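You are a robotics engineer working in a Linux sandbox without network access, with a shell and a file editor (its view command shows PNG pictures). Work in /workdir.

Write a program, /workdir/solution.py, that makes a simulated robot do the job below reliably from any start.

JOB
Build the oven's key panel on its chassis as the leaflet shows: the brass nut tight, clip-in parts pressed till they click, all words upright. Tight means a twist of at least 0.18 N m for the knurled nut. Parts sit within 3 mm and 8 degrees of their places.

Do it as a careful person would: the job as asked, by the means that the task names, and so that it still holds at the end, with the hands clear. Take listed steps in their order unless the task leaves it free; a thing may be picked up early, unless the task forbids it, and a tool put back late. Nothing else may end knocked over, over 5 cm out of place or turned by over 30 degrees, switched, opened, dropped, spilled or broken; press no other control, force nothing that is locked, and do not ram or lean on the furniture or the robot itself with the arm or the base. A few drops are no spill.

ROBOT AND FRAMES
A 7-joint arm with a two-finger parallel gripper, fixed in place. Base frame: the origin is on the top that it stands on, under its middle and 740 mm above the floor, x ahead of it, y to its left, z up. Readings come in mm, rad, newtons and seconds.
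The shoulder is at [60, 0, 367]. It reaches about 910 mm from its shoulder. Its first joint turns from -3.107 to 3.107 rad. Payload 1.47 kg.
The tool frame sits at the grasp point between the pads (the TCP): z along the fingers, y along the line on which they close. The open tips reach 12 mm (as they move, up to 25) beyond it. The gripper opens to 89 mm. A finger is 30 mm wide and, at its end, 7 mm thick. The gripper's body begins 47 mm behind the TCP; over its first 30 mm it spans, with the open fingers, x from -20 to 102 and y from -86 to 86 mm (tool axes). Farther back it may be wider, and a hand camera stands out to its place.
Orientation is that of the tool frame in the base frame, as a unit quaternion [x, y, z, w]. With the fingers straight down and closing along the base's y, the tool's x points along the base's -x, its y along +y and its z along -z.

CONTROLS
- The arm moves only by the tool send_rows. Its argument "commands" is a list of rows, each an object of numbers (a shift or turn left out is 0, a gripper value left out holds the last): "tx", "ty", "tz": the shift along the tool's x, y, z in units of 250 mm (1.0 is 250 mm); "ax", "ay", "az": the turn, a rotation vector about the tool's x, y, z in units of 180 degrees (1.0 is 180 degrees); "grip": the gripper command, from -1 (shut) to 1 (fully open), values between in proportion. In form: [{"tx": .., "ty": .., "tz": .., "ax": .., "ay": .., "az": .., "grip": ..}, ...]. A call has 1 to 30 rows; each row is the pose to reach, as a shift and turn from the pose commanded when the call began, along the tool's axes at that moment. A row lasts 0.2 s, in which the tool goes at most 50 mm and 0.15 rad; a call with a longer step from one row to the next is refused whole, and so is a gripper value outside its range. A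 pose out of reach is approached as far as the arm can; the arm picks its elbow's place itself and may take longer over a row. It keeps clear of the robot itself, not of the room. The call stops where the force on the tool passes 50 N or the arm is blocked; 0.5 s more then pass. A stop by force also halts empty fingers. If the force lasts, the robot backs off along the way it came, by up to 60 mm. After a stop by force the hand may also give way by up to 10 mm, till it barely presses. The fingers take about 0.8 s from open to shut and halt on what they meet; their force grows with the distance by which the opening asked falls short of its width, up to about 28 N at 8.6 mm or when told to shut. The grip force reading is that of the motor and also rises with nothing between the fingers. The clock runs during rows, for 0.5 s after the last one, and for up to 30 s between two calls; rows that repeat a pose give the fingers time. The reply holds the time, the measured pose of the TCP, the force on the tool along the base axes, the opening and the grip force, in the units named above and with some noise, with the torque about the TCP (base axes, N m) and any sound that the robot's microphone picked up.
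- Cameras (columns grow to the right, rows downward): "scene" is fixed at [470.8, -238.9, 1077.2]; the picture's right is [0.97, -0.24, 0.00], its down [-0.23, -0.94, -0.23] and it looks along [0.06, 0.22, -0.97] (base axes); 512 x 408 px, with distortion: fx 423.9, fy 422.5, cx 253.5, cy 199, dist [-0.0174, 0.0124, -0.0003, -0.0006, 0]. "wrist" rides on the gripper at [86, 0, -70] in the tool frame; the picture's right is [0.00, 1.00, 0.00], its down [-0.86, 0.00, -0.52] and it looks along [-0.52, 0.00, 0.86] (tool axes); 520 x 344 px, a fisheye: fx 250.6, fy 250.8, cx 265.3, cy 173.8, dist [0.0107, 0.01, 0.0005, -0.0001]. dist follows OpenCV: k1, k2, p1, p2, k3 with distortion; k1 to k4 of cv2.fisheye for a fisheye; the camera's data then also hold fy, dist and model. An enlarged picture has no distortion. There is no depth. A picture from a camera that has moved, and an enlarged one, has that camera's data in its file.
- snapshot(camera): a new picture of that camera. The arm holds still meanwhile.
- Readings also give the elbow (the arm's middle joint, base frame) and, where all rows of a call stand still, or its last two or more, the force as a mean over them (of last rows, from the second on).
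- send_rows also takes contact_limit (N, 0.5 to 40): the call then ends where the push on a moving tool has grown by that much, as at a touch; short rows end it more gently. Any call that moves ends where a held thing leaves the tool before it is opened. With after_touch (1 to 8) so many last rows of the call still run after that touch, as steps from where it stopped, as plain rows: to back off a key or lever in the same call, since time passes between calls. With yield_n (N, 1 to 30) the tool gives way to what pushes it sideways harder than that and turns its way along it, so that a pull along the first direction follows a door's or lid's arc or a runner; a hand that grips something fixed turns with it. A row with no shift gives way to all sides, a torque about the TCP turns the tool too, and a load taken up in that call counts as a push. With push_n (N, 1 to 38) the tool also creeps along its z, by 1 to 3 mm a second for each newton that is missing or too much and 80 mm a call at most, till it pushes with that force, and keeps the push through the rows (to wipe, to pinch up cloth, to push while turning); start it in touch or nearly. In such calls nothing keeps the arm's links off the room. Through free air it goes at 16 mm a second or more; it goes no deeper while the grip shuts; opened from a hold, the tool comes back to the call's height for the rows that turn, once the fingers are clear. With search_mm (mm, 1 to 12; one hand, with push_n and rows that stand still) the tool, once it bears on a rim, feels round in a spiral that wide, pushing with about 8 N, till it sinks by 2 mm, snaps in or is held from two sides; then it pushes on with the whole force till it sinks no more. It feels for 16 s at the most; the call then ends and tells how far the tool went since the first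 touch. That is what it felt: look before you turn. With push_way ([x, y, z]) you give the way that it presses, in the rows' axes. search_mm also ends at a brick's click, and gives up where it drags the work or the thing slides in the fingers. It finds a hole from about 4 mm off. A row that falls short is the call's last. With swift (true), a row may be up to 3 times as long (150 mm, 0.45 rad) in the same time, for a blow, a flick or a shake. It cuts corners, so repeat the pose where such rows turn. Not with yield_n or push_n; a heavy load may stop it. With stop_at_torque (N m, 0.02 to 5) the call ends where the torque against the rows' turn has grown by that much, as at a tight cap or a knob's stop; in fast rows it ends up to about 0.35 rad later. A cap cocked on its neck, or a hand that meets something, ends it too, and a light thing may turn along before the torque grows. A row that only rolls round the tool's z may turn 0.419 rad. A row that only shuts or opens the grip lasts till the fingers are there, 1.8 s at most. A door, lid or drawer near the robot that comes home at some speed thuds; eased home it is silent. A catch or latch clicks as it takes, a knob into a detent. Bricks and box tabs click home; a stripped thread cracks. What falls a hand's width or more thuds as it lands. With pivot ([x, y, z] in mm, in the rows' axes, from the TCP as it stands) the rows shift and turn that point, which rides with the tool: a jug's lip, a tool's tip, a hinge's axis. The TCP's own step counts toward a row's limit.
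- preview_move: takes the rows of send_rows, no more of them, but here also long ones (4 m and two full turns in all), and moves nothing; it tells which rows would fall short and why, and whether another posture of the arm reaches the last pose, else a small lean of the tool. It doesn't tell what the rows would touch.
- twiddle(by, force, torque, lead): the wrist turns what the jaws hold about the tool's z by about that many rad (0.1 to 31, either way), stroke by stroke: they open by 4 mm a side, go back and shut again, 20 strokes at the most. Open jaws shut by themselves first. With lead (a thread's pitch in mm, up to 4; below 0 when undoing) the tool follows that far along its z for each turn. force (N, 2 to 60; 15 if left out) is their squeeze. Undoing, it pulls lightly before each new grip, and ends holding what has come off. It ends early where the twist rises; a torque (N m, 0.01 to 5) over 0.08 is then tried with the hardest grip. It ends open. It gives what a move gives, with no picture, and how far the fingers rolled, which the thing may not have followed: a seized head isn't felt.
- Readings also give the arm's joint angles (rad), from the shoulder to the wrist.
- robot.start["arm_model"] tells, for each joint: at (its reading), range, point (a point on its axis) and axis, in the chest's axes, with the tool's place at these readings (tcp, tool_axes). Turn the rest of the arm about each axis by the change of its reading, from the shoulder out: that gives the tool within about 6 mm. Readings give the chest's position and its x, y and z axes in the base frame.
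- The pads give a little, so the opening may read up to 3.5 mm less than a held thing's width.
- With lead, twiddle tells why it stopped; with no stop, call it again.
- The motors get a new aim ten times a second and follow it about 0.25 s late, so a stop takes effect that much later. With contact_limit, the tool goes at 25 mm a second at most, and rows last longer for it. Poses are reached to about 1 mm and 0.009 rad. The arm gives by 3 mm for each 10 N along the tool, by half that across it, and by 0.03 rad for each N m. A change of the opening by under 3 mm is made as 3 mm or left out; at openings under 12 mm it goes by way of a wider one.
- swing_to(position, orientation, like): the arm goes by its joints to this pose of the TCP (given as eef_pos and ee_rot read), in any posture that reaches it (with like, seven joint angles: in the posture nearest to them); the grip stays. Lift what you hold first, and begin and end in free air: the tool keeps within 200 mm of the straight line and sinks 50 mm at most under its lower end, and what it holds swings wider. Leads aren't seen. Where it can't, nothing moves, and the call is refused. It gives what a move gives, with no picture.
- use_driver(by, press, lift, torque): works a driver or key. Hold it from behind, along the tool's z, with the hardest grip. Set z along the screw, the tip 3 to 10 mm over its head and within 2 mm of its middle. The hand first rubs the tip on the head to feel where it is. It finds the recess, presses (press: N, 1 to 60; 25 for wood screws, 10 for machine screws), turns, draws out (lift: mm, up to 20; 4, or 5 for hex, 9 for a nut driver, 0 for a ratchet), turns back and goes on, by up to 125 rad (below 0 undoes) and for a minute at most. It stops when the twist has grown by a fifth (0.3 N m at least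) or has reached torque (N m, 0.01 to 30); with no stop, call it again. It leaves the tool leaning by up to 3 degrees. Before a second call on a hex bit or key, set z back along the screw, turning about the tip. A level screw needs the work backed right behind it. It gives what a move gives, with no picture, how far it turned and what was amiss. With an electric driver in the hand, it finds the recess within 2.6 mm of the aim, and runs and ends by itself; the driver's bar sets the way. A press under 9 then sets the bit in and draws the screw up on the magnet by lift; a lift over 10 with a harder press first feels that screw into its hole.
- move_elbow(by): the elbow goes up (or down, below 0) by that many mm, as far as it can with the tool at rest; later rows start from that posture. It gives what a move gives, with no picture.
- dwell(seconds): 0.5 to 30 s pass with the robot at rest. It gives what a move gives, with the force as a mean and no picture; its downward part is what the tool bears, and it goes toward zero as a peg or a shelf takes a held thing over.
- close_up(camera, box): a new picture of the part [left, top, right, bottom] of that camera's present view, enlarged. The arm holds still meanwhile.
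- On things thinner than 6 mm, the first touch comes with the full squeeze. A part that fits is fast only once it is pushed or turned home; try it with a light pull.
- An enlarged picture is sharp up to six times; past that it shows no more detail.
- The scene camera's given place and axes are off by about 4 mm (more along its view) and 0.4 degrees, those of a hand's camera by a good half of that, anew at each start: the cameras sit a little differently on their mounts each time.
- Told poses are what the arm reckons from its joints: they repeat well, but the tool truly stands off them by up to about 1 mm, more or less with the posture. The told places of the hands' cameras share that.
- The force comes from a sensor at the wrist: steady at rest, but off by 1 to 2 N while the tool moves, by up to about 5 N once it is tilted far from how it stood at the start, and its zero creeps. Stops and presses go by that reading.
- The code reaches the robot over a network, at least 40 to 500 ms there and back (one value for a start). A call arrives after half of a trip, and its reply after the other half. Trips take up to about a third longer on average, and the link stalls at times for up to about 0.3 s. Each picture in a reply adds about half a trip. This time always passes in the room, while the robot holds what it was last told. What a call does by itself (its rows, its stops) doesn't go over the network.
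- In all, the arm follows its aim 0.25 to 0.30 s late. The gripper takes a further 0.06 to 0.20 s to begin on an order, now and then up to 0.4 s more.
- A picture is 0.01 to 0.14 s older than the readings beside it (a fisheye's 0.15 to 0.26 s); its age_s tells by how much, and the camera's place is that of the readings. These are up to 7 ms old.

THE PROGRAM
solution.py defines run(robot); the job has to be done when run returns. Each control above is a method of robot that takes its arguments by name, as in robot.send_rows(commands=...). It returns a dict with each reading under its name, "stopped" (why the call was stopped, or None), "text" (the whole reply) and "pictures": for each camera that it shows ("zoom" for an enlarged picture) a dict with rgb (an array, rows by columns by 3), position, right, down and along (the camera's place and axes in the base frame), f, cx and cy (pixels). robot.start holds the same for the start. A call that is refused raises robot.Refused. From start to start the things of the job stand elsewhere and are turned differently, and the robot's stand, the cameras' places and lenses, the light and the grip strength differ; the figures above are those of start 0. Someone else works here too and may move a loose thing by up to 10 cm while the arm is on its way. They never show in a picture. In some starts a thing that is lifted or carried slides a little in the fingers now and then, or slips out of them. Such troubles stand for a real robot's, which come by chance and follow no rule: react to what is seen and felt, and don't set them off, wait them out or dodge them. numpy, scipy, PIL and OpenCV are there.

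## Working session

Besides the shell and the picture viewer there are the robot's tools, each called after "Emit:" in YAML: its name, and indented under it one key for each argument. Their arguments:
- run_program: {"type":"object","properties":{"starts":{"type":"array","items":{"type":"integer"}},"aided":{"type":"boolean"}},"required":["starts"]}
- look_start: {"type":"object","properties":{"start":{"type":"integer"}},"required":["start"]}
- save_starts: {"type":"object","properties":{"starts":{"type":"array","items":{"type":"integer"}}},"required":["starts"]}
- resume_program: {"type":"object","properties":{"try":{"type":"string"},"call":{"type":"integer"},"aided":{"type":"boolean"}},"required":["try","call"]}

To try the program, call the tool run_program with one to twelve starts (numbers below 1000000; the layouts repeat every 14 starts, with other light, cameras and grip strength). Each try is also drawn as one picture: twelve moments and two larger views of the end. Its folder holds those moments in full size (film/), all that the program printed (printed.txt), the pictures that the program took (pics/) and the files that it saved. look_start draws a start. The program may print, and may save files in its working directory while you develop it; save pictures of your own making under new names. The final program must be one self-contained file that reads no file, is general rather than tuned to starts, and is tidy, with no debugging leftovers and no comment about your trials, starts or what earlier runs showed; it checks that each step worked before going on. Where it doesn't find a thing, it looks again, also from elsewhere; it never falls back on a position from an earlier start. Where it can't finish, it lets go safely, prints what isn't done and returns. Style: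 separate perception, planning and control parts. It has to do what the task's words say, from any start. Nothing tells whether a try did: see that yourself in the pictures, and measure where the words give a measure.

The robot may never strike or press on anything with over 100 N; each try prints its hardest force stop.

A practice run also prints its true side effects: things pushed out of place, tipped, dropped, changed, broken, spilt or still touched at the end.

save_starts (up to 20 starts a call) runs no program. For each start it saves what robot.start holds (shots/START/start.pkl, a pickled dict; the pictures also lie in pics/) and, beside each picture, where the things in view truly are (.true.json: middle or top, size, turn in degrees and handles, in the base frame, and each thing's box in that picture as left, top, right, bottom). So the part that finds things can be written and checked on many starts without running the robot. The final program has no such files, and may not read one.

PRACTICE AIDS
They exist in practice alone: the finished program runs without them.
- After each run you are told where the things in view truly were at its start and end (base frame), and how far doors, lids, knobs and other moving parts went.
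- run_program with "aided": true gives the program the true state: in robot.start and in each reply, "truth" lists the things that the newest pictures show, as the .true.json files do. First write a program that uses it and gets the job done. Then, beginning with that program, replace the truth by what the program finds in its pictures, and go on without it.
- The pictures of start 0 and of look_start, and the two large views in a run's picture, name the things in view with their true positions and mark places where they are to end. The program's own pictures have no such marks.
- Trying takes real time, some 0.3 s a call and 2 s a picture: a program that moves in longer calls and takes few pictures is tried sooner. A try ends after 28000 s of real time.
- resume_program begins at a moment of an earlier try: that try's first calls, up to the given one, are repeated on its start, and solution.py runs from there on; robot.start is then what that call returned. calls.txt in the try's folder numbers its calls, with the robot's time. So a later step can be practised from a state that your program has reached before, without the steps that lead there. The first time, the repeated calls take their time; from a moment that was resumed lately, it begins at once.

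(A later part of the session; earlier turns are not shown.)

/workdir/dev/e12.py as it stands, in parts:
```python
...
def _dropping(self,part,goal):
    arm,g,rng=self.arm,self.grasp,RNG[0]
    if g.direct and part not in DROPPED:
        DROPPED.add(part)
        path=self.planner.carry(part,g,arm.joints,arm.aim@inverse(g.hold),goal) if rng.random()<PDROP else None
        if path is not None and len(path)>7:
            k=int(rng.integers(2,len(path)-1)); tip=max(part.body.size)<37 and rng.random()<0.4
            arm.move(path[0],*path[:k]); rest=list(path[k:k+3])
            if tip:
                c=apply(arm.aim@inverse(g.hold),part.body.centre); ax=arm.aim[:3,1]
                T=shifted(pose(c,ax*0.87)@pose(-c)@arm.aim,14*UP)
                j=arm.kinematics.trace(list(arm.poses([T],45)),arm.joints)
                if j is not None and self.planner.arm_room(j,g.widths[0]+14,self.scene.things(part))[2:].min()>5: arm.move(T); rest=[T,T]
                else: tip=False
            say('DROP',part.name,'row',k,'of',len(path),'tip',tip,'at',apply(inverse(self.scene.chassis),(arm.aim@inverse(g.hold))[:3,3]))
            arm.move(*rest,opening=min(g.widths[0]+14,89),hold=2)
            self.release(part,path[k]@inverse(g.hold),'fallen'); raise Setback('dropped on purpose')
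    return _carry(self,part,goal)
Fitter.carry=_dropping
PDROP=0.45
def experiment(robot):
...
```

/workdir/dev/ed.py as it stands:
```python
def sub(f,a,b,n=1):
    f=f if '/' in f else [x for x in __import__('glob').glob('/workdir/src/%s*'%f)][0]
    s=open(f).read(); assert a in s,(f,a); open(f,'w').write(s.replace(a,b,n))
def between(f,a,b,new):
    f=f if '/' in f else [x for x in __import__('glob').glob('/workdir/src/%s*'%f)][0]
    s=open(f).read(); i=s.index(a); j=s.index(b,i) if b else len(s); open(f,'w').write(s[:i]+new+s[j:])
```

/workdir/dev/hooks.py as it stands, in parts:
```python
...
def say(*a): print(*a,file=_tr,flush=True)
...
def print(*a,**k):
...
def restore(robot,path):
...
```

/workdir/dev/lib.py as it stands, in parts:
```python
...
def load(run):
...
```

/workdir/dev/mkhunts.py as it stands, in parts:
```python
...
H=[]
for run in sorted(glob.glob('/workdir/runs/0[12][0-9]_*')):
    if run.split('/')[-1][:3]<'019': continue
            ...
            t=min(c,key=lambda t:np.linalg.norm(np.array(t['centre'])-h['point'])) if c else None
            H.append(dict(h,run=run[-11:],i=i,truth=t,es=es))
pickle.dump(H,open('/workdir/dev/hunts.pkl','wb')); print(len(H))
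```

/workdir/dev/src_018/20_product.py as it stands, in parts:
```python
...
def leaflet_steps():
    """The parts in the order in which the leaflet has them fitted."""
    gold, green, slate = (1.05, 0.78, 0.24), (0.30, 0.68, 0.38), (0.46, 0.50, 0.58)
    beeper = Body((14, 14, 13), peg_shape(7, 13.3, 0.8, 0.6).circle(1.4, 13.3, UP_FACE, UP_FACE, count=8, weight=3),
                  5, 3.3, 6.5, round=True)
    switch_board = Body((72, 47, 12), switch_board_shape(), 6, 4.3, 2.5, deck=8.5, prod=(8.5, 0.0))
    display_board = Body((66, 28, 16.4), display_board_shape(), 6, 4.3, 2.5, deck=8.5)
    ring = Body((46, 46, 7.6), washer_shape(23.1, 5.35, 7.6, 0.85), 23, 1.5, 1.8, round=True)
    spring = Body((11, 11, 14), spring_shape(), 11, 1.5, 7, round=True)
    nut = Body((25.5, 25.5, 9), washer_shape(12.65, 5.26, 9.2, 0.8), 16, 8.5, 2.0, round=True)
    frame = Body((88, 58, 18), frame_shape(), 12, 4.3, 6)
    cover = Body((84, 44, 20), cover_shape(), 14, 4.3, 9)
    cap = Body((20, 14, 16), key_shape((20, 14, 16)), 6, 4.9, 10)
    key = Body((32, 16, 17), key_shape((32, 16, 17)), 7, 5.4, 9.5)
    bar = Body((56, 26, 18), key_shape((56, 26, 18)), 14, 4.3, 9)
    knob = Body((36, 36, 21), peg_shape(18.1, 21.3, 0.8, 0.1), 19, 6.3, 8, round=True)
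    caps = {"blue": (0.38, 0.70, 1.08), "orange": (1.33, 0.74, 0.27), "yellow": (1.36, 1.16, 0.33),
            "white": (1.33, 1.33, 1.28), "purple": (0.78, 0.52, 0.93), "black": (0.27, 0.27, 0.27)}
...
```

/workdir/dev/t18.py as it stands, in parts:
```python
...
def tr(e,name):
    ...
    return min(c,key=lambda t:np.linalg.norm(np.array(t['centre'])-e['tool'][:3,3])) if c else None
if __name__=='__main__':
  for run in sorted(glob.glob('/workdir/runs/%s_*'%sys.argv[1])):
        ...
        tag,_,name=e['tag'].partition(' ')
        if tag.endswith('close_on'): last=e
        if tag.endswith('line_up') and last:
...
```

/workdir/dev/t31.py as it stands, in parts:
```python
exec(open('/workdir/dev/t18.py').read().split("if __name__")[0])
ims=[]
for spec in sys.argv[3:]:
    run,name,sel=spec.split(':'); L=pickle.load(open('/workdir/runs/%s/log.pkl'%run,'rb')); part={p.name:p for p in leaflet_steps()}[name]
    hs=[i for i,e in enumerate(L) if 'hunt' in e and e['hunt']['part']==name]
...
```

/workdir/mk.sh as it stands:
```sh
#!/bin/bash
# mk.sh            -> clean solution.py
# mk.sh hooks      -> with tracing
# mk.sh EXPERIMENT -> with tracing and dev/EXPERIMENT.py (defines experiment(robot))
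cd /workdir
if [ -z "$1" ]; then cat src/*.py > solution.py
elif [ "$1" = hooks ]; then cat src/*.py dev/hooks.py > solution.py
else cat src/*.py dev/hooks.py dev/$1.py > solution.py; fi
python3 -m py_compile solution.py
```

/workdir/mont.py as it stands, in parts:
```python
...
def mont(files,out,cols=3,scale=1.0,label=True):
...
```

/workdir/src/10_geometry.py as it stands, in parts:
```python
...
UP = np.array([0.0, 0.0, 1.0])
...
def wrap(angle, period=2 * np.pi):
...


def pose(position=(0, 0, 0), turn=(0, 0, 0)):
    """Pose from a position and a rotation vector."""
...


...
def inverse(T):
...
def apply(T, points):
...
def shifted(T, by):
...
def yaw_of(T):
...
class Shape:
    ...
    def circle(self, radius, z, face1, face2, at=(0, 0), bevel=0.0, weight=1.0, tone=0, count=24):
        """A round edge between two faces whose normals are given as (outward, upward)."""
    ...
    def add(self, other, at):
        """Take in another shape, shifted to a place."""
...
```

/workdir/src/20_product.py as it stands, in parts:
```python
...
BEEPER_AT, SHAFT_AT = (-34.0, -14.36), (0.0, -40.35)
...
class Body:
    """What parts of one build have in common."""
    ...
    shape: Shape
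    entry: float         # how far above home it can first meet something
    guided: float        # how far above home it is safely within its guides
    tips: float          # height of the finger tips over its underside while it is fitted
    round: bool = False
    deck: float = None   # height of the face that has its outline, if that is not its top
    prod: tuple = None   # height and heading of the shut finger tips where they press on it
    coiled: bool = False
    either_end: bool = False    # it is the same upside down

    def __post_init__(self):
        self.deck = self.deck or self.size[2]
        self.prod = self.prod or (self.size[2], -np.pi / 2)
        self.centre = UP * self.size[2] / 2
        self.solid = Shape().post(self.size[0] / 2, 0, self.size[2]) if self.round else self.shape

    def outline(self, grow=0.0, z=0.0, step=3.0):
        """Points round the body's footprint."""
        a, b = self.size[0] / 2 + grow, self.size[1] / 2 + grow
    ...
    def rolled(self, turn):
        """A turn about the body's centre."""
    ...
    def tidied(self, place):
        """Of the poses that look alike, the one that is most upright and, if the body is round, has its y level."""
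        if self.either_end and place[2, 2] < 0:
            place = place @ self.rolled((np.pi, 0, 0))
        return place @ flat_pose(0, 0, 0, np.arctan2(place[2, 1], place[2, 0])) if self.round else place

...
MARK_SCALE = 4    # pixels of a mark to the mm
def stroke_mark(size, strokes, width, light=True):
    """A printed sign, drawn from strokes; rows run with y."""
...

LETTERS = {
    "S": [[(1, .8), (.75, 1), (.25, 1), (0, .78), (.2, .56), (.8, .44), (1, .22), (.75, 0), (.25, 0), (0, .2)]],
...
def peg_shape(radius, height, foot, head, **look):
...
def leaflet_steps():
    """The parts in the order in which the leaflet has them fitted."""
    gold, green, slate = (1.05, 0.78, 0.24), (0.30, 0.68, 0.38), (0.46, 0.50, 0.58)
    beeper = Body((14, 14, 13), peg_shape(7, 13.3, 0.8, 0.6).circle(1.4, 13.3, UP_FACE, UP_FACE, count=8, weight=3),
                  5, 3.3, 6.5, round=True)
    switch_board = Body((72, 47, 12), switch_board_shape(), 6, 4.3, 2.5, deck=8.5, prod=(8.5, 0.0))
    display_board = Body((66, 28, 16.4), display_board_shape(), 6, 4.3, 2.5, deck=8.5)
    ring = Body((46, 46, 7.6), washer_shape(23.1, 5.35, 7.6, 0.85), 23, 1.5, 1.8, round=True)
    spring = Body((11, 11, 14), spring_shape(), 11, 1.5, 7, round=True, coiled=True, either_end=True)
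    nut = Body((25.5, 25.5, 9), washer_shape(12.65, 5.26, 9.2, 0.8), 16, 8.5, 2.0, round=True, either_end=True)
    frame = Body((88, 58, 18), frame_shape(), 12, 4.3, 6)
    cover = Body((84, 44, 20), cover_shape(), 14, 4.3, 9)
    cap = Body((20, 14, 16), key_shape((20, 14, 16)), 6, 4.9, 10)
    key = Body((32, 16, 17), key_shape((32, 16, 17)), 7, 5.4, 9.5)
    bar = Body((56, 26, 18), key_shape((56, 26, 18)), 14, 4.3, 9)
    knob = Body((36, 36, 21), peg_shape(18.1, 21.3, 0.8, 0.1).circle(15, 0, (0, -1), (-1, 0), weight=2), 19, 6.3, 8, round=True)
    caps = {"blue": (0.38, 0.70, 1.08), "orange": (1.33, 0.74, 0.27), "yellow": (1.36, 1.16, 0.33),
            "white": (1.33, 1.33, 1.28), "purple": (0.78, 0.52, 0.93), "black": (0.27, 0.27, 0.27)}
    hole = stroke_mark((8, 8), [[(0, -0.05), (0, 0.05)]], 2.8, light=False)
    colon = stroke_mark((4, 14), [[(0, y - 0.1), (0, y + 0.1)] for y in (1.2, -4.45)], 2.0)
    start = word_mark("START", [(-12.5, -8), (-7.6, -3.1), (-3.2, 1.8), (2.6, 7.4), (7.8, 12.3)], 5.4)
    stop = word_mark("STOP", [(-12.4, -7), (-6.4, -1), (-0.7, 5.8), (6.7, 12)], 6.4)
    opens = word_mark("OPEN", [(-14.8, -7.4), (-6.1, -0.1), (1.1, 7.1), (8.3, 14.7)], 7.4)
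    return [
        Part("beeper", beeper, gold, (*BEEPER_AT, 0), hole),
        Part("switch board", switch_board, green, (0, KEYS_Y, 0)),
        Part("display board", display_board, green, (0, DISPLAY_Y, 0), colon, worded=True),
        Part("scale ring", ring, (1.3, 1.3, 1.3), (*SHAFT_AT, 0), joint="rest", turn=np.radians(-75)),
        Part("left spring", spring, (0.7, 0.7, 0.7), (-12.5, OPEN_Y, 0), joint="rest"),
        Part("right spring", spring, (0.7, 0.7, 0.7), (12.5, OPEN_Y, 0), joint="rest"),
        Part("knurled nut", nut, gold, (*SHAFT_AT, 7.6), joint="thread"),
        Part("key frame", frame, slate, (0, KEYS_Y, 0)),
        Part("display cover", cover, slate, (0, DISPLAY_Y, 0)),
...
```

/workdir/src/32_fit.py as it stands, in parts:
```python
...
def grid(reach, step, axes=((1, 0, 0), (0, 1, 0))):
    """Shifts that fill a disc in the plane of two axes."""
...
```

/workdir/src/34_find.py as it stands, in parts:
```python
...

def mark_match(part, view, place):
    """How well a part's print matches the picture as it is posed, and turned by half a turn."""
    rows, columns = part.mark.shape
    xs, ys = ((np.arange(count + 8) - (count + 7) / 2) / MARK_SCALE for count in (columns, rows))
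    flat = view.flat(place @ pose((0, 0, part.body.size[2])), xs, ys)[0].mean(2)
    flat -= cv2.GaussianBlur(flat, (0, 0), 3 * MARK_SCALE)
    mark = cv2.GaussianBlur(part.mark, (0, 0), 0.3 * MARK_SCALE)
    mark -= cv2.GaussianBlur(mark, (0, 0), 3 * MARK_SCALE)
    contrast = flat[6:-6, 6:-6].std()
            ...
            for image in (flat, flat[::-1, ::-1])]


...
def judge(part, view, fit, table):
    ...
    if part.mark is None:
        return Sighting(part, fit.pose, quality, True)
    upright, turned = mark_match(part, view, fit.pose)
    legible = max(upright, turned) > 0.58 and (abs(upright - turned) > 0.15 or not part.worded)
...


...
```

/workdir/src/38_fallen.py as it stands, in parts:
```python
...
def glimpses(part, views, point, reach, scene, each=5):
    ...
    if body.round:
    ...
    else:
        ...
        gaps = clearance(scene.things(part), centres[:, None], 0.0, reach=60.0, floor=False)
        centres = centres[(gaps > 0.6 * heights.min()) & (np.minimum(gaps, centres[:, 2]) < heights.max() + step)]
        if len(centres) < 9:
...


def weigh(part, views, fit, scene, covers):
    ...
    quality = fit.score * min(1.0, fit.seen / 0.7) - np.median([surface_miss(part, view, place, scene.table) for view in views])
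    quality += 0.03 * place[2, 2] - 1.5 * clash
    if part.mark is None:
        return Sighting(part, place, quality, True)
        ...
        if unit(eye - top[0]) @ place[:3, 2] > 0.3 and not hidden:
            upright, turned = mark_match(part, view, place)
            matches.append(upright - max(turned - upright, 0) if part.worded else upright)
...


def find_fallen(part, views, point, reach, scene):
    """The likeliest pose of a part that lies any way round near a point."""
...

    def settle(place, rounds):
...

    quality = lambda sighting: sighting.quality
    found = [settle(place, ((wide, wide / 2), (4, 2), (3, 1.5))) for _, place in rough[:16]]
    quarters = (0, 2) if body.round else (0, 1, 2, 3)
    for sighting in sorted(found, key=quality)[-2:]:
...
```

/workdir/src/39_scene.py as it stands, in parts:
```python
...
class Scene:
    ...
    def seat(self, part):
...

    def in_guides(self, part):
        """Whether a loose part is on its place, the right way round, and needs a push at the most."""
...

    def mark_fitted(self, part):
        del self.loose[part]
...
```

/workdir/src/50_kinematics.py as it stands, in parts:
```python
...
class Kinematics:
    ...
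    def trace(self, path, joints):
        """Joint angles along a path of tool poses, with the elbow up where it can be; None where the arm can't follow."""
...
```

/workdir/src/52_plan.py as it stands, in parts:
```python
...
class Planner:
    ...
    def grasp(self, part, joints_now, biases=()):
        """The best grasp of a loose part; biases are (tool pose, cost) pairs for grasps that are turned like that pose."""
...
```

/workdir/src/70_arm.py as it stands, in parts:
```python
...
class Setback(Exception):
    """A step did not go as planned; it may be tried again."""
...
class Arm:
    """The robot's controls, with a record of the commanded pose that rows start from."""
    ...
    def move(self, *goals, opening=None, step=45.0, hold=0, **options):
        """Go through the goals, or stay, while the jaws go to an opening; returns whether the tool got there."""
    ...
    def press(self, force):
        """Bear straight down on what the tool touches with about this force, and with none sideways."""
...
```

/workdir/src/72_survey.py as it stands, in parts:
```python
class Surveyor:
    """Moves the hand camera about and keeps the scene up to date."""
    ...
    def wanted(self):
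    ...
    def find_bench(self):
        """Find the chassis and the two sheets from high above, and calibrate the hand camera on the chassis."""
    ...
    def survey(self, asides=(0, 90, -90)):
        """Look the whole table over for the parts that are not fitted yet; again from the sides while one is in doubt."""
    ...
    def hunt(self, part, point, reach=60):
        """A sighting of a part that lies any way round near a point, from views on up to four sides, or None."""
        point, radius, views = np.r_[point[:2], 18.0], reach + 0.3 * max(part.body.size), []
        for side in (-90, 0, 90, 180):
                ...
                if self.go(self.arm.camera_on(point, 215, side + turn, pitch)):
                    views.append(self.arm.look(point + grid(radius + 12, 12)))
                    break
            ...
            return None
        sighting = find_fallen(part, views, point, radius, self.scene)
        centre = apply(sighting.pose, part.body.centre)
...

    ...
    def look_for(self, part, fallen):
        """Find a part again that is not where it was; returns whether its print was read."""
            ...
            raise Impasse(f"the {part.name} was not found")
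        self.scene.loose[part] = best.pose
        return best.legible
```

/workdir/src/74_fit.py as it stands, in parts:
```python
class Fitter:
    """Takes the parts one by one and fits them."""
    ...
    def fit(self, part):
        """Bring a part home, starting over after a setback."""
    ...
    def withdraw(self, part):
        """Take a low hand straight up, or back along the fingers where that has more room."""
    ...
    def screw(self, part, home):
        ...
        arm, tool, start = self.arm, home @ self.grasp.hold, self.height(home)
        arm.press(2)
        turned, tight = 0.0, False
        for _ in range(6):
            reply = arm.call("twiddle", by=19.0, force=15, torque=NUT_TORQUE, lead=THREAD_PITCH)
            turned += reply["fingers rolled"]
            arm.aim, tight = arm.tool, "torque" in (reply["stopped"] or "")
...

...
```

View /workdir/v/a.png

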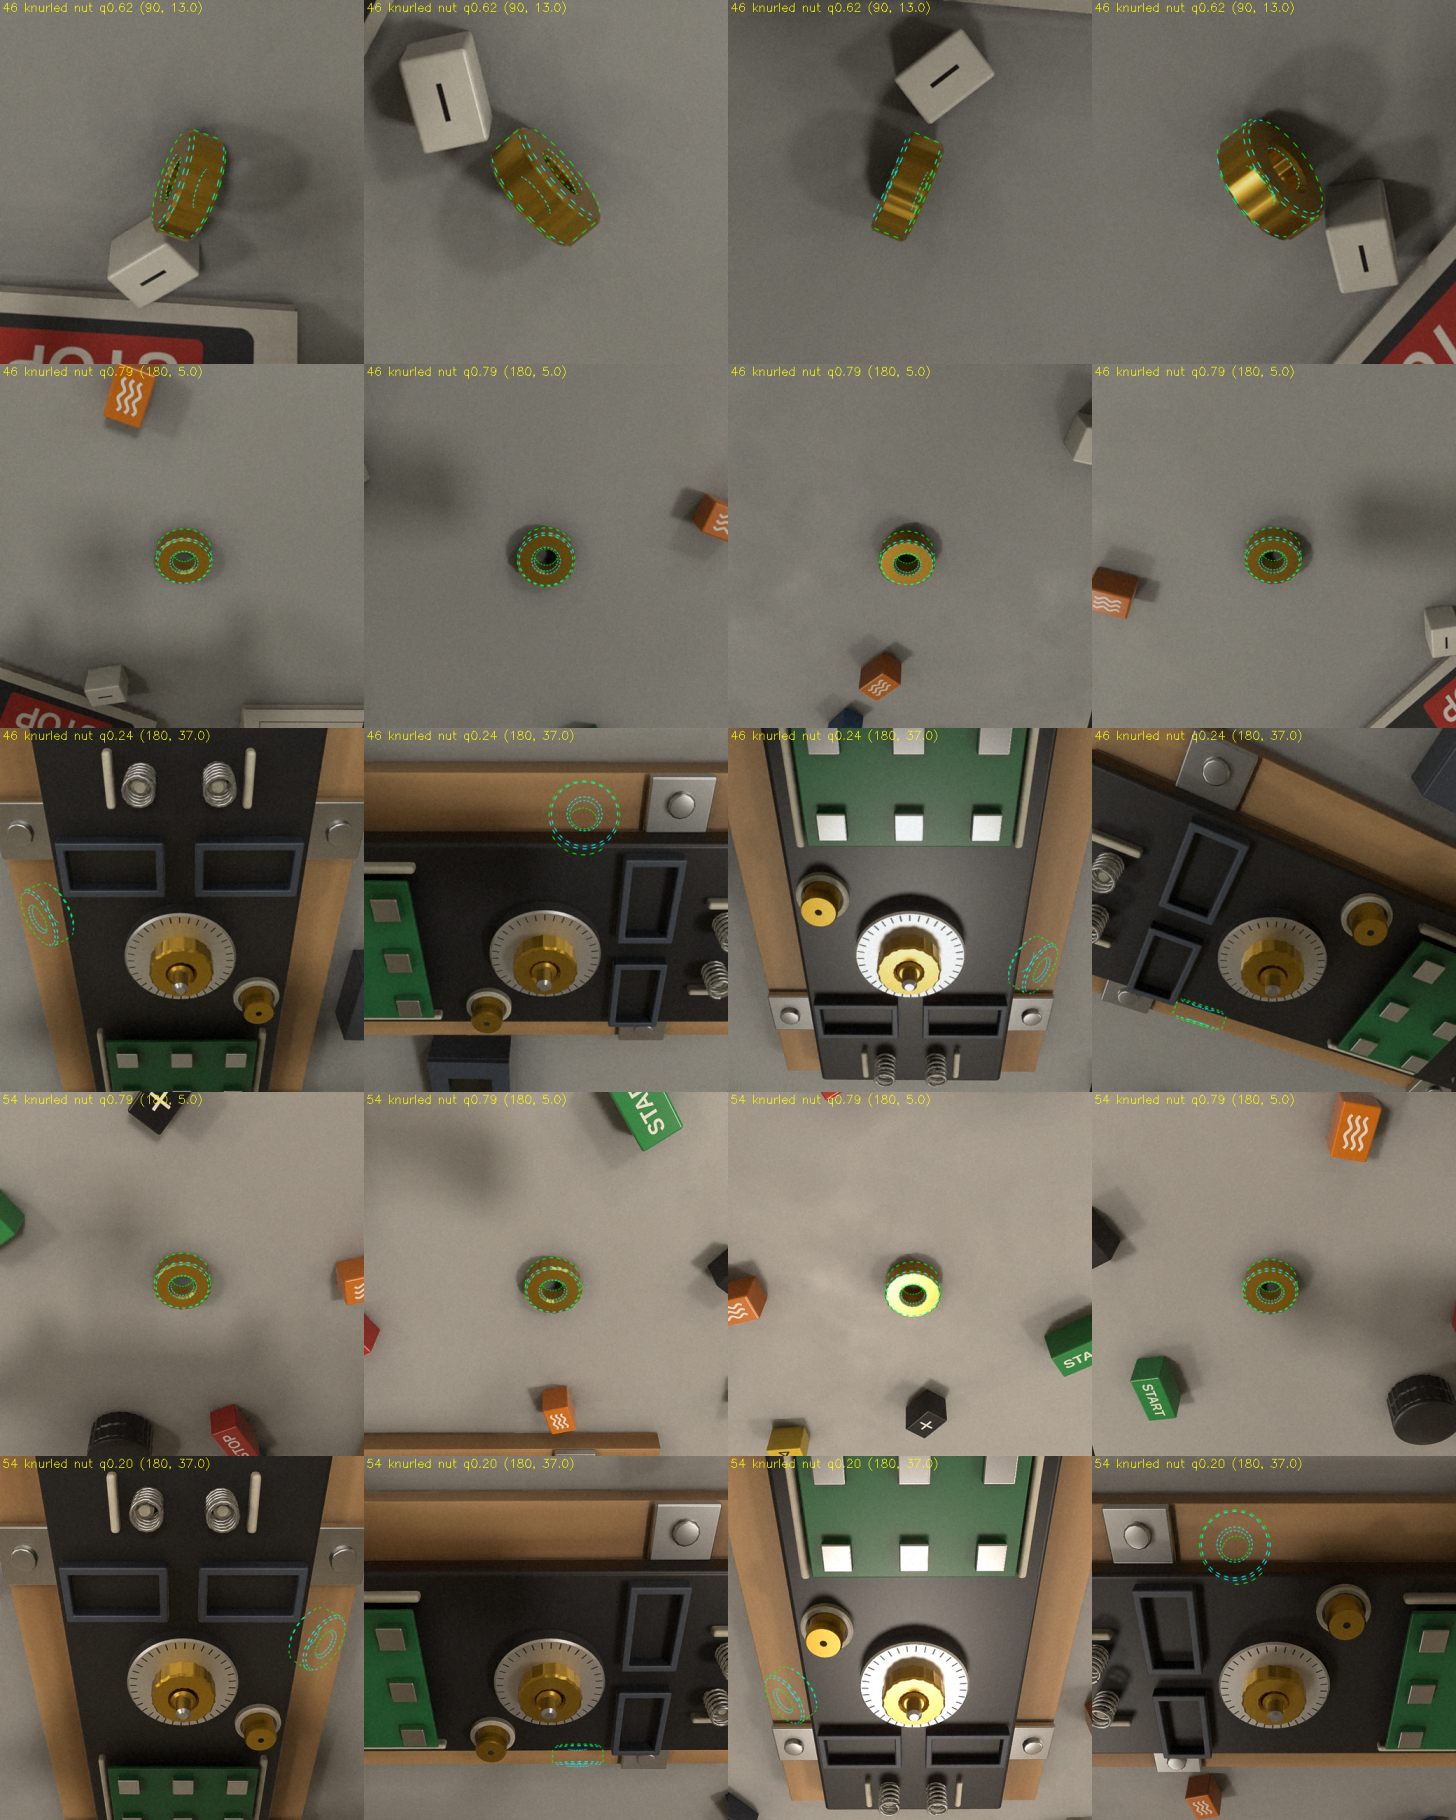

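```bash
cd /workdir; cat > dev/t32.py <<'E'
exec(open('/workdir/dev/t18.py').read().split("if __name__")[0])
ims=[]; name=sys.argv[1]; part={p.name:p for p in leaflet_steps()}[name]
for run in sys.argv[2:]:
    L=pickle.load(open('/workdir/runs/%s/log.pkl'%run,'rb'))
    for x in L:
        if x['tag'].endswith(name) and ('sight' in x['tag'] or 'close_on' in x['tag']):
            t=tr(x,name); im=cv2.resize(cv2.imdecode(x['pic']['png'],1)[:,:,::-1],(520,520))
            cv2.putText(im,'%s %s'%(run[-2:],t and (t['tilt'],t['centre'][2])),(3,16),0,0.55,(0,255,255),1); ims.append(im)
mont(ims,'v/a.png',4,0.9)
E
python3 dev/t32.py "knurled nut" 021_start46 021_start54
```

```text
(no output)
```

View /workdir/v/a.png

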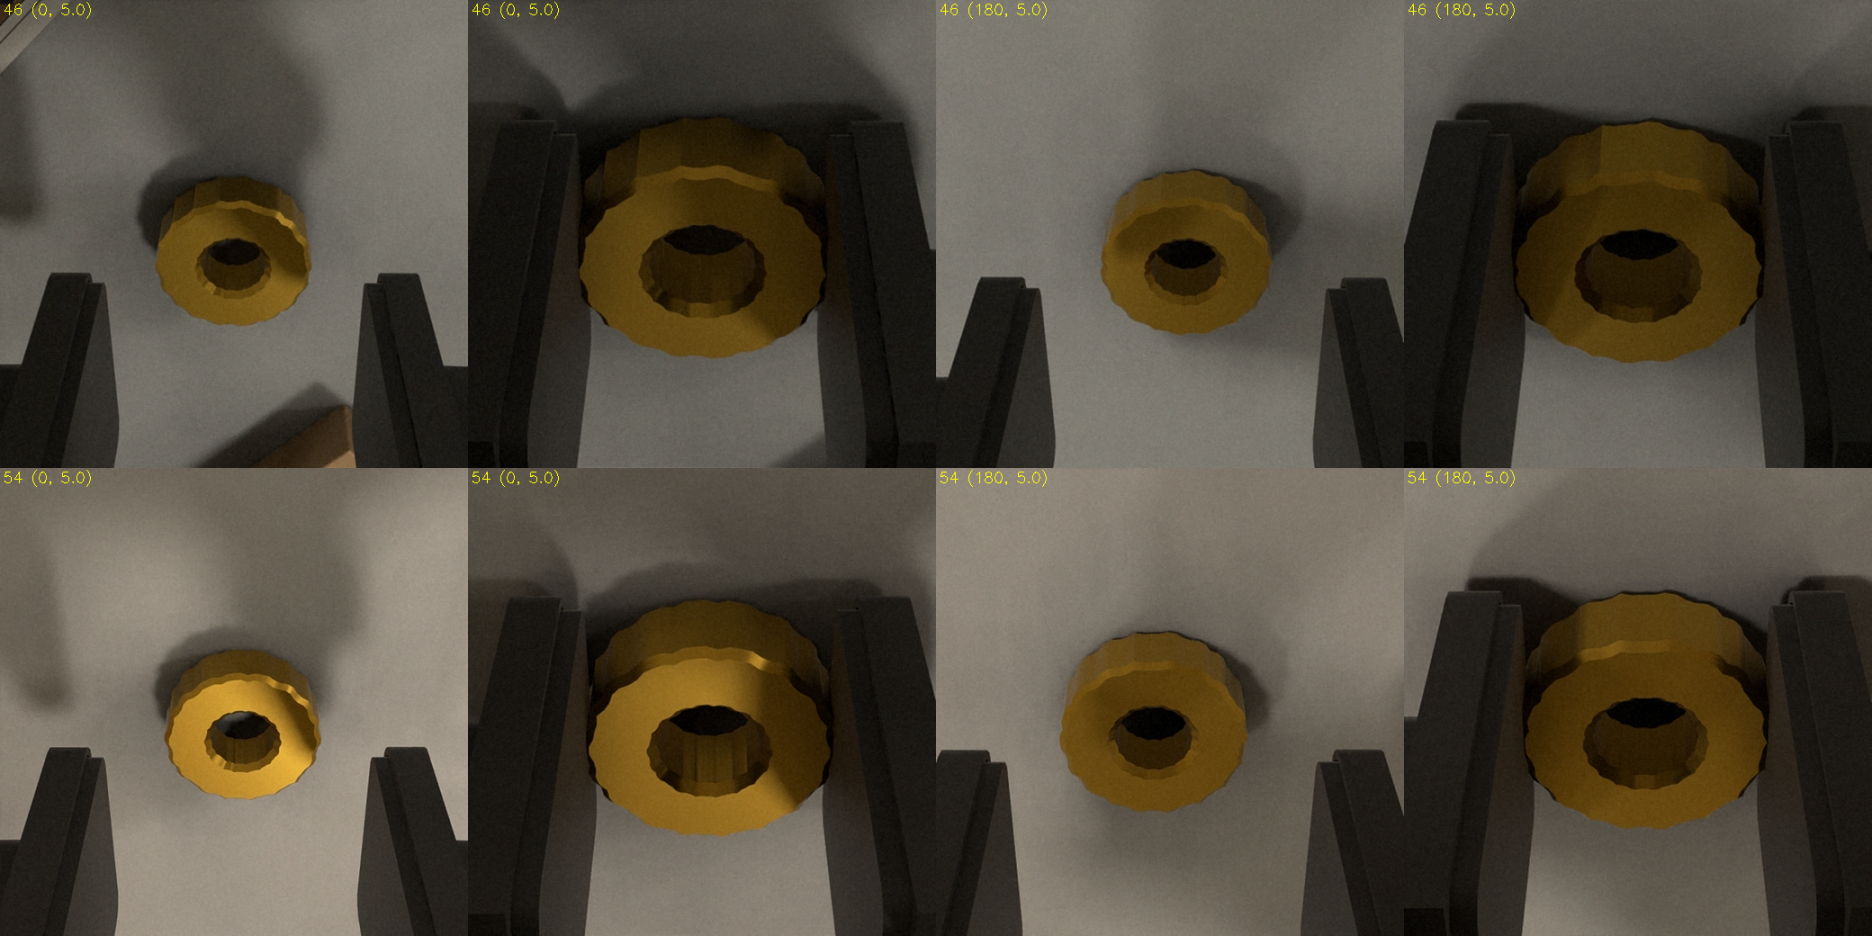

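```bash
cd /workdir; export OMP_NUM_THREADS=1; cat > /tmp/p4.py <<'E'
exec(open('/workdir/dev/ed.py').read())
sub('20','''    either_end: bool = False    # it is the same upside down
''','''    either_end: bool = False    # it is the same upside down
    hollow: float = None        # depth of its hollow underside, whose floor has a bore
''')
sub('20','''        self.centre = UP * self.size[2] / 2
''','''        self.centre = UP * self.size[2] / 2
        self.flip = self.rolled((np.pi, 0, 0))
''')
sub('20','''            place = place @ self.rolled((np.pi, 0, 0))''','''            place = place @ self.flip''')
sub('20','2.0, round=True, either_end=True)','2.0, round=True)')
sub('20','''    knob = Body((36, 36, 21), peg_shape(18.1, 21.3, 0.8, 0.1).circle(15, 0, (0, -1), (-1, 0), weight=2), 19, 6.3, 8, round=True)''',
'''    knob = Body((36, 36, 21), peg_shape(18.1, 21.3, 0.8, 0.1).circle(14.4, 0, (0, -1), (-1, 0)), 19, 6.3, 8, round=True, hollow=9.5)''')
sub('20','''    hole = stroke_mark((8, 8), [[(0, -0.05), (0, 0.05)]], 2.8, light=False)
''','')
sub('20','(*BEEPER_AT, 0), hole)','(*BEEPER_AT, 0), hole_mark(2.8))')
sub('20','''LETTERS = {''','''def hole_mark(diameter):
    return stroke_mark((int(diameter) + 6,) * 2, [[(0, -0.05), (0, 0.05)]], diameter, light=False)


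LETTERS = {''')
sub('34','''def mark_match(part, view, place):
    """How well a part's print matches the picture as it is posed, and turned by half a turn."""
    rows, columns = part.mark.shape
    xs, ys = ((np.arange(count + 8) - (count + 7) / 2) / MARK_SCALE for count in (columns, rows))
    flat = view.flat(place @ pose((0, 0, part.body.size[2])), xs, ys)[0].mean(2)''','''def mark_match(mark, view, place, height):
    """How well a mark at some height on a part matches the picture as it is posed, and turned by half a turn."""
    rows, columns = mark.shape
    xs, ys = ((np.arange(count + 8) - (count + 7) / 2) / MARK_SCALE for count in (columns, rows))
    flat = view.flat(place @ pose(height * UP), xs, ys)[0].mean(2)''')
sub('34','cv2.GaussianBlur(part.mark,','cv2.GaussianBlur(mark,')
sub('34','mark_match(part, view, fit.pose)','mark_match(part.mark, view, fit.pose, part.body.size[2])')
sub('38','mark_match(part, view, place)','mark_match(part.mark, view, place, body.size[2])')
sub('38','''    quality += 0.03 * place[2, 2] - 1.5 * clash
''','''    quality += 0.03 * place[2, 2] - 1.5 * clash * (scene.over_seat(part, place) is None)
    if body.hollow:
        upturned = place @ body.flip if place[2, 2] > 0 else place
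        bore = np.median([mark_match(hole_mark(7.5), view, upturned, body.hollow)[0] for view in views])
        quality -= max(place[2, 2] * (bore - 0.45), 0)
''')
sub('38','(gaps > 0.6 * heights.min())','(gaps > 1.5) & (centres[:, 2] > heights.min() - 1)'.replace(' & (centres[:, 2] > heights.min() - 1)',''))
sub('38','''    found = [settle(place, ((wide, wide / 2), (4, 2), (3, 1.5))) for _, place in rough[:16]]
''','''    guesses = [place for _, place in rough[:16]]
    if np.linalg.norm((scene.seat(part)[:3, 3] - point)[:2]) < reach:
        guesses += [shifted(scene.seat(part), lift * UP) for lift in np.arange(0, body.entry, 3.0)]
    found = [settle(place, ((wide, wide / 2), (4, 2), (3, 1.5))) for place in guesses]
''')
between('39','    def in_guides(','    def mark_fitted','''    def over_seat(self, part, place):
        """How far a part at a pose is above its home, if it is over its place and the right way round; else None."""
        body, offset = part.body, inverse(self.seat(part)) @ part.body.tidied(place)
        turn = 0.0 if body.round else wrap(yaw_of(offset), np.pi * (1 + part.worded))
        x, y, z = apply(offset, body.centre) - body.centre
        return z if offset[2, 2] > 0.98 and abs(turn) < 0.12 and np.hypot(x, y) < 2.8 and z > -2.5 else None

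    def in_guides(self, part):
        """Whether a loose part is on its place and needs a push at the most."""
        height = self.over_seat(part, self.loose[part])
        return height is not None and height < (part.body.guided + 0.5 if part.joint == "clip" else 2.0)

''')
sub('72','''        self.scene.loose[part] = best.pose
''','''        # The nut's two ends look alike: it is taken to lie the way round that it was left.
        other_way = part.joint == "thread" and last is not None and last[:3, 2] @ best.pose[:3, 2] < -0.5
        self.scene.loose[part] = best.pose @ part.body.flip if other_way else best.pose
''')
sub('74','''        arm.press(2)
        turned''','''        arm.press(2)
        if start < 3:
            self.grasp.hold, self.grasp.landing = part.body.flip @ self.grasp.hold, (part.body.flip, part.body.flip)
            raise Setback("it does not take the thread this way up")
        turned''')
E
python3 /tmp/p4.py; grep -h -B3 "twiddle" runs/019_*/trace.txt runs/021_*/trace.txt | grep "press 2" | cut -c1-60; sed -i 's#0\[12\]\[0-9\]_\*#0[12][0-9]_*#' dev/mkhunts.py; cp dev/hunts.pkl dev/hunts_a.pkl; sed -i "s/^            H.append/            if run[-11:-8]=='021' and not (h['part'] in ('timer knob','knurled nut','left spring','right spring','scale ring') or h['q']<0.6): continue\n            H.append/" dev/mkhunts.py; python3 dev/mkhunts.py
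(timeout 570 python3 dev/t26.py 0 'knob|021.*nut' > /tmp/k0.txt 2>&1 &); timeout 570 python3 dev/t26.py 1 'knob|021.*nut' > /tmp/k1.txt 2>&1; sleep 8; cat /tmp/k0.txt /tmp/k1.txt | sort -t'#' -k2 -n | awk '!/absent/ || $7>0.33' | cut -c1-150
```

```text
  >> press 2 [ 0.18 -0.01  6.74] [-0.6 -0.5  3.3] []
  >> press 2 [-0.43 -0.03  6.23] [-0.2  0.2  3.8] []
  >> press 2 [-0.84 -0.09  6.29] [-0.2  0.   3.1] []
  >> press 2 [-0.26  0.38  6.7 ] [-0.8  0.4  3. ] []
  >> press 2 [-0.16  0.04  6.66] [ 1.6 -1.9  2.8] []
  >> press 2 [-0.59  0.4   6.13] [0.5 0.4 0.9] []
  >> press 2 [-0.17  0.13  0.11] [-0.2 -0.1  2.8] []
  >> press 2 [0.25 0.37 6.87] [-0.4  0.   2.9] []
  >> press 2 [-0.54  0.09  6.44] [-0.1 -1.2  2.2] []
  >> press 2 [ 0.32 -0.53  6.58] [-1.1  0.6  3.1] []
  >> press 2 [ 0.18 -0.68  0.28] [-0.8 -0.2  3.6] []
205
#11 020_start42 timer knob ok q 0.79 err 1.1 tilt 0 true (0, 11.0) 6s
#29 020_start44 timer knob absent q 0.35 err 0.0 tilt 90 true (90, 18.0) 8s
#39 020_start45 timer knob ok q 0.55 err 1.2 tilt 180 true (180, 11.0) 6s
#74 020_start51 timer knob ok q 0.51 err 1.4 tilt 90 true (90, 19.0) 7s
#90 020_start53 timer knob ok q 0.75 err 1.3 tilt 0 true (0, 11.0) 6s
#141 021_start44 timer knob ok q 0.73 err 0.5 tilt 0 true (0, 11.0) 6s
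#147 021_start45 timer knob ok q 0.39 err 1.4 tilt 180 true (180, 11.0) 3s
#154 021_start46 knurled nut ok q 0.62 err 0.9 tilt 90 true (90, 13.0) 2s
#155 021_start46 knurled nut ok q 0.76 err 0.9 tilt 90 true (90, 13.0) 4s
#156 021_start46 knurled nut BAD q 0.79 err 0.7 tilt 0 true (180, 5.0) 5s
#157 021_start46 knurled nut BAD q 0.63 err 1.0 tilt 1 true (180, 37.0) 7s
#159 021_start46 knurled nut absent q 0.34 err 0.0 tilt 84 true (180, 37.0) 5s
#160 021_start46 knurled nut BAD q 0.48 err 1.0 tilt 0 true (180, 37.0) 3s
#166 021_start46 knurled nut BAD q 0.68 err 0.8 tilt 1 true (180, 37.0) 7s
#167 021_start46 knurled nut BAD q 0.47 err 1.1 tilt 0 true (180, 37.0) 2s
#168 021_start46 knurled nut BAD q 0.64 err 1.0 tilt 0 true (180, 37.0) 5s
#172 021_start46 timer knob ok q 0.55 err 1.2 tilt 180 true (180, 11.0) 3s
#177 021_start48 timer knob ok q 0.75 err 0.6 tilt 0 true (0, 11.0) 3s
#181 021_start53 timer knob absent q 0.34 err 0.0 tilt 42 true (180, 11.0) 6s
#182 021_start53 timer knob ok q 0.46 err 0.7 tilt 180 true (180, 11.0) 2s
#188 021_start54 knurled nut absent q 0.73 err 0.0 tilt 90 true (90, 13.0) 4s
#189 021_start54 knurled nut ok q 0.60 err 0.7 tilt 90 true (90, 13.0) 1s
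#190 021_start54 knurled nut BAD q 0.79 err 0.9 tilt 0 true (180, 5.0) 3s
#191 021_start54 knurled nut BAD q 0.66 err 0.7 tilt 0 true (180, 37.0) 5s
#200 021_start54 knurled nut BAD q 0.68 err 0.6 tilt 1 true (180, 37.0) 5s
#202 021_start54 knurled nut BAD q 0.64 err 0.7 tilt 0 true (180, 37.0) 5s
#204 021_start54 timer knob ok q 0.75 err 0.9 tilt 0 true (0, 11.0) 5s
```

```bash
cd /workdir; cat > /tmp/p5.py <<'E'
exec(open('/workdir/dev/ed.py').read())
sub('72','''        point, radius, views = np.r_[point[:2], 18.0], reach + 0.3 * max(part.body.size), []''','''        point, margin, views = np.r_[point[:2], 18.0], 0.3 * max(part.body.size), []''')
sub('72','grid(radius + 12, 12)','grid(72 + margin, 12)')
sub('72','find_fallen(part, views, point, radius, self.scene)','find_fallen(part, views, point, reach + margin, self.scene)')
E
python3 /tmp/p5.py
grep -nE "== state (6|7) |^look_for knurled|DROP knurled" -A1 runs/021_start46/trace.txt | cut -c1-120; grep -nE "== state 18 |^look_for timer|DROP timer" -A1 runs/021_start53/trace.txt | cut -c1-120; sed -n 1,3p runs/021_start46/calls.txt; grep -n "^41[0-9] " runs/021_start46/trace.txt | cut -c1-80;  grep -E "^ *41[0-9]" runs/021_start46/calls.txt | cut -c1-80
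cat > dev/e13.py <<'E'

def experiment(robot):
    arm,sv,P=restore(robot,STATE); f=Fitter(arm,sv); part=sv.wanted[0]
    f.withdraw(part)
    for part in sv.wanted[:COUNT]: f.fit(part)
    arm.move(shifted(arm.aim,100*UP))
E
```

```text
393:== state 6 knurled nut call 292
394-293 swing_to  travel/swing t=500.5 p=[584.8, 194.1, 102.5] F=[0.1, 0.6, -0.3] T=[-0.1, 0.02, 0.01] o=15.1 g=0 
--
406:DROP knurled nut row 6 of 16 tip True at [112.61  69.37  21.38]
407-302 send_rows line_up/_dropping t=514.4 p=[593.6, 76.3, 63.0] F=[1.7, -1.5, 1.3] T=[0.07, 0.31, 0.18] o=39.6 g=0 
--
484:look_for knurled nut [774.86 200.34  12.75] up [ 1.  0. -0.] True
485-374 send_rows experiment/take t=632.1 p=[741.9, 197.9, 128.4] F=[-0.2, 0.4, 0.4] T=[-0.07, -0.04, 0.0] o=16.6 g=0 
--
512:look_for knurled nut [773.8  145.22  12.75] up [ 1.  0. -0.] True
513-397 send_rows experiment/take t=679.3 p=[730.6, 151.8, 127.4] F=[0.2, -0.2, 0.7] T=[0.01, 0.05, 0.01] o=32.8 g=0 
--
542:look_for knurled nut [754.41 132.74   0.  ] up [-0. -0.  1.] True
543-422 send_rows experiment/take t=731.3 p=[718.6, 134.2, 127.8] F=[0.1, -0.6, 0.4] T=[0.07, 0.02, 0.02] o=35.6 g=0 
--
811:== state 6 key frame call 664
812-665 send_rows experiment/take t=1523.1 p=[403.4, 128.3, 127.7] F=[0.3, -0.4, -0.8] T=[0.02, 0.02, 0.0] o=63.7 g=0 
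--
871:== state 7 display cover call 709
872-710 send_rows experiment/take t=1602.8 p=[499.5, 46.4, 125.5] F=[0.3, 0.0, -0.7] T=[-0.03, 0.04, -0.02] o=54.4 g=0 
1028:== state 18 timer knob call 752
1029-753 swing_to  travel/swing t=1323.3 p=[584.6, -160.8, 107.3] F=[-0.3, -0.3, -0.4] T=[0.05, -0.04, 0.01] o=30.0 g=0 
--
1040:DROP timer knob row 7 of 11 tip False at [ 59.99 -31.1   16.14]
1041-761 send_rows line_up/_dropping t=1332.7 p=[449.8, -227.2, 93.4] F=[-0.1, -0.5, -0.3] T=[0.08, 0.0, 0.01] o=50.0 g=
--
1089:look_for timer knob [ 584.07 -235.53    0.  ] up [-0. -0.  1.] True
1090-805 send_rows experiment/take t=1394.0 p=[547.2, -235.5, 128.3] F=[-0.3, -0.2, -0.3] T=[0.03, -0.04, 0.02] o=46.0 g
1 1.1 s send_rows
2 4.8 s swing_to
3 6.0 s dwell
529:410 swing_to  travel/swing t=712.2 p=[755.2, 96.4, 128.0] F=[-0.3, 0.0, -0.2
530:411 dwell     go/rest t=713.4 p=[755.5, 96.6, 127.6] F=[0.3, -0.3, -0.4] T=[
531:412 close_up #102 look_for/hunt knurled nut
532:413 swing_to  travel/swing t=716.2 p=[761.1, 133.4, 133.7] F=[0.4, 0.2, 0.5]
533:414 dwell     go/rest t=717.4 p=[761.3, 133.0, 134.0] F=[0.4, 0.1, 0.2] T=[-
534:415 close_up #103 look_for/hunt knurled nut
535:416 swing_to  travel/swing t=720.8 p=[740.1, 167.9, 127.5] F=[0.1, 0.3, -0.1
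536:417 dwell     go/rest t=722.0 p=[740.4, 167.8, 128.0] F=[-0.1, 0.4, -0.1] T=
537:418 close_up #104 look_for/hunt knurled nut
538:419 swing_to  travel/swing t=724.6 p=[718.6, 134.2, 127.6] F=[0.2, -0.4, 0.4
410 712.2 s swing_to
411 713.4 s dwell
412 713.6 s close_up
413 716.2 s swing_to
414 717.4 s dwell
415 717.6 s close_up
416 720.8 s swing_to
417 722.0 s dwell
418 722.2 s close_up
419 724.6 s swing_to
```

```bash
cd /workdir; python3 - <<'E'
s=open('dev/e12.py').read().split('PDROP=0.45')[0]
s=s.replace("tip=max(part.body.size)<37 and rng.random()<0.4","tip=part.name=='timer knob' and rng.random()<0.3").replace("k=int(rng.integers(2,len(path)-1))","k=int(rng.integers(len(path)//2,len(path)+1))-1")
s+='''PDROP=1.0
def experiment(robot):
    arm=Arm(robot); sv=Surveyor(arm,leaflet_steps()); sv.find_bench(); sv.survey(); f=Fitter(arm,sv)
    RNG[0]=np.random.default_rng(int(abs(sv.scene.chassis[0,3]*1000))%9973)
    for part in sv.wanted:
        if part.name not in('scale ring','left spring','right spring','knurled nut','timer knob','OPEN key'): continue
        if part.joint=='thread' and RNG[0].random()<0.5: say('PRETEND'); DROPPED.add(part); sv.scene.loose[part]=sv.scene.loose[part]@part.body.flip
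        try: f.fit(part)
        except Impasse as e:
            print('IMPASSE',e); f.grasp=None; f.withdraw(part); sv.parts=[p for p in sv.parts if p is not part]
    arm.move(shifted(arm.aim,100*UP))
'''
open('dev/e14.py','w').write(s)
E
./mk.sh e14; cat > dev/sum.sh <<'E'
#!/bin/bash
for d in /workdir/runs/$1_*; do echo -n "== ${d##*/}"; grep -E "^DROP|hunt |^look_for|^!!|^grasp.*False|^PRETEND" $d/trace.txt | grep -vE "close_up|swing_to|dwell|purpose" | sed -E 's/^DROP (.*) row ([0-9]+) of ([0-9]+) tip (.).* at .*/\n\1 \2\/\3 \4:/; s/^  hunt.* q (-?[0-9.]+) .*/ h\1/; s/^look_for.* (-?[0-9.]+) *\] (True|False)/ L(\1)/; s/^grasp.*/ G/; s/^!! (.*)/ [\1]/' | awk '{if($0=="")printf "\n"; else printf "%s",$0}' | cut -c1-${2:-330}; echo; done
E
chmod +x dev/sum.sh
```

```text
(no output)
```

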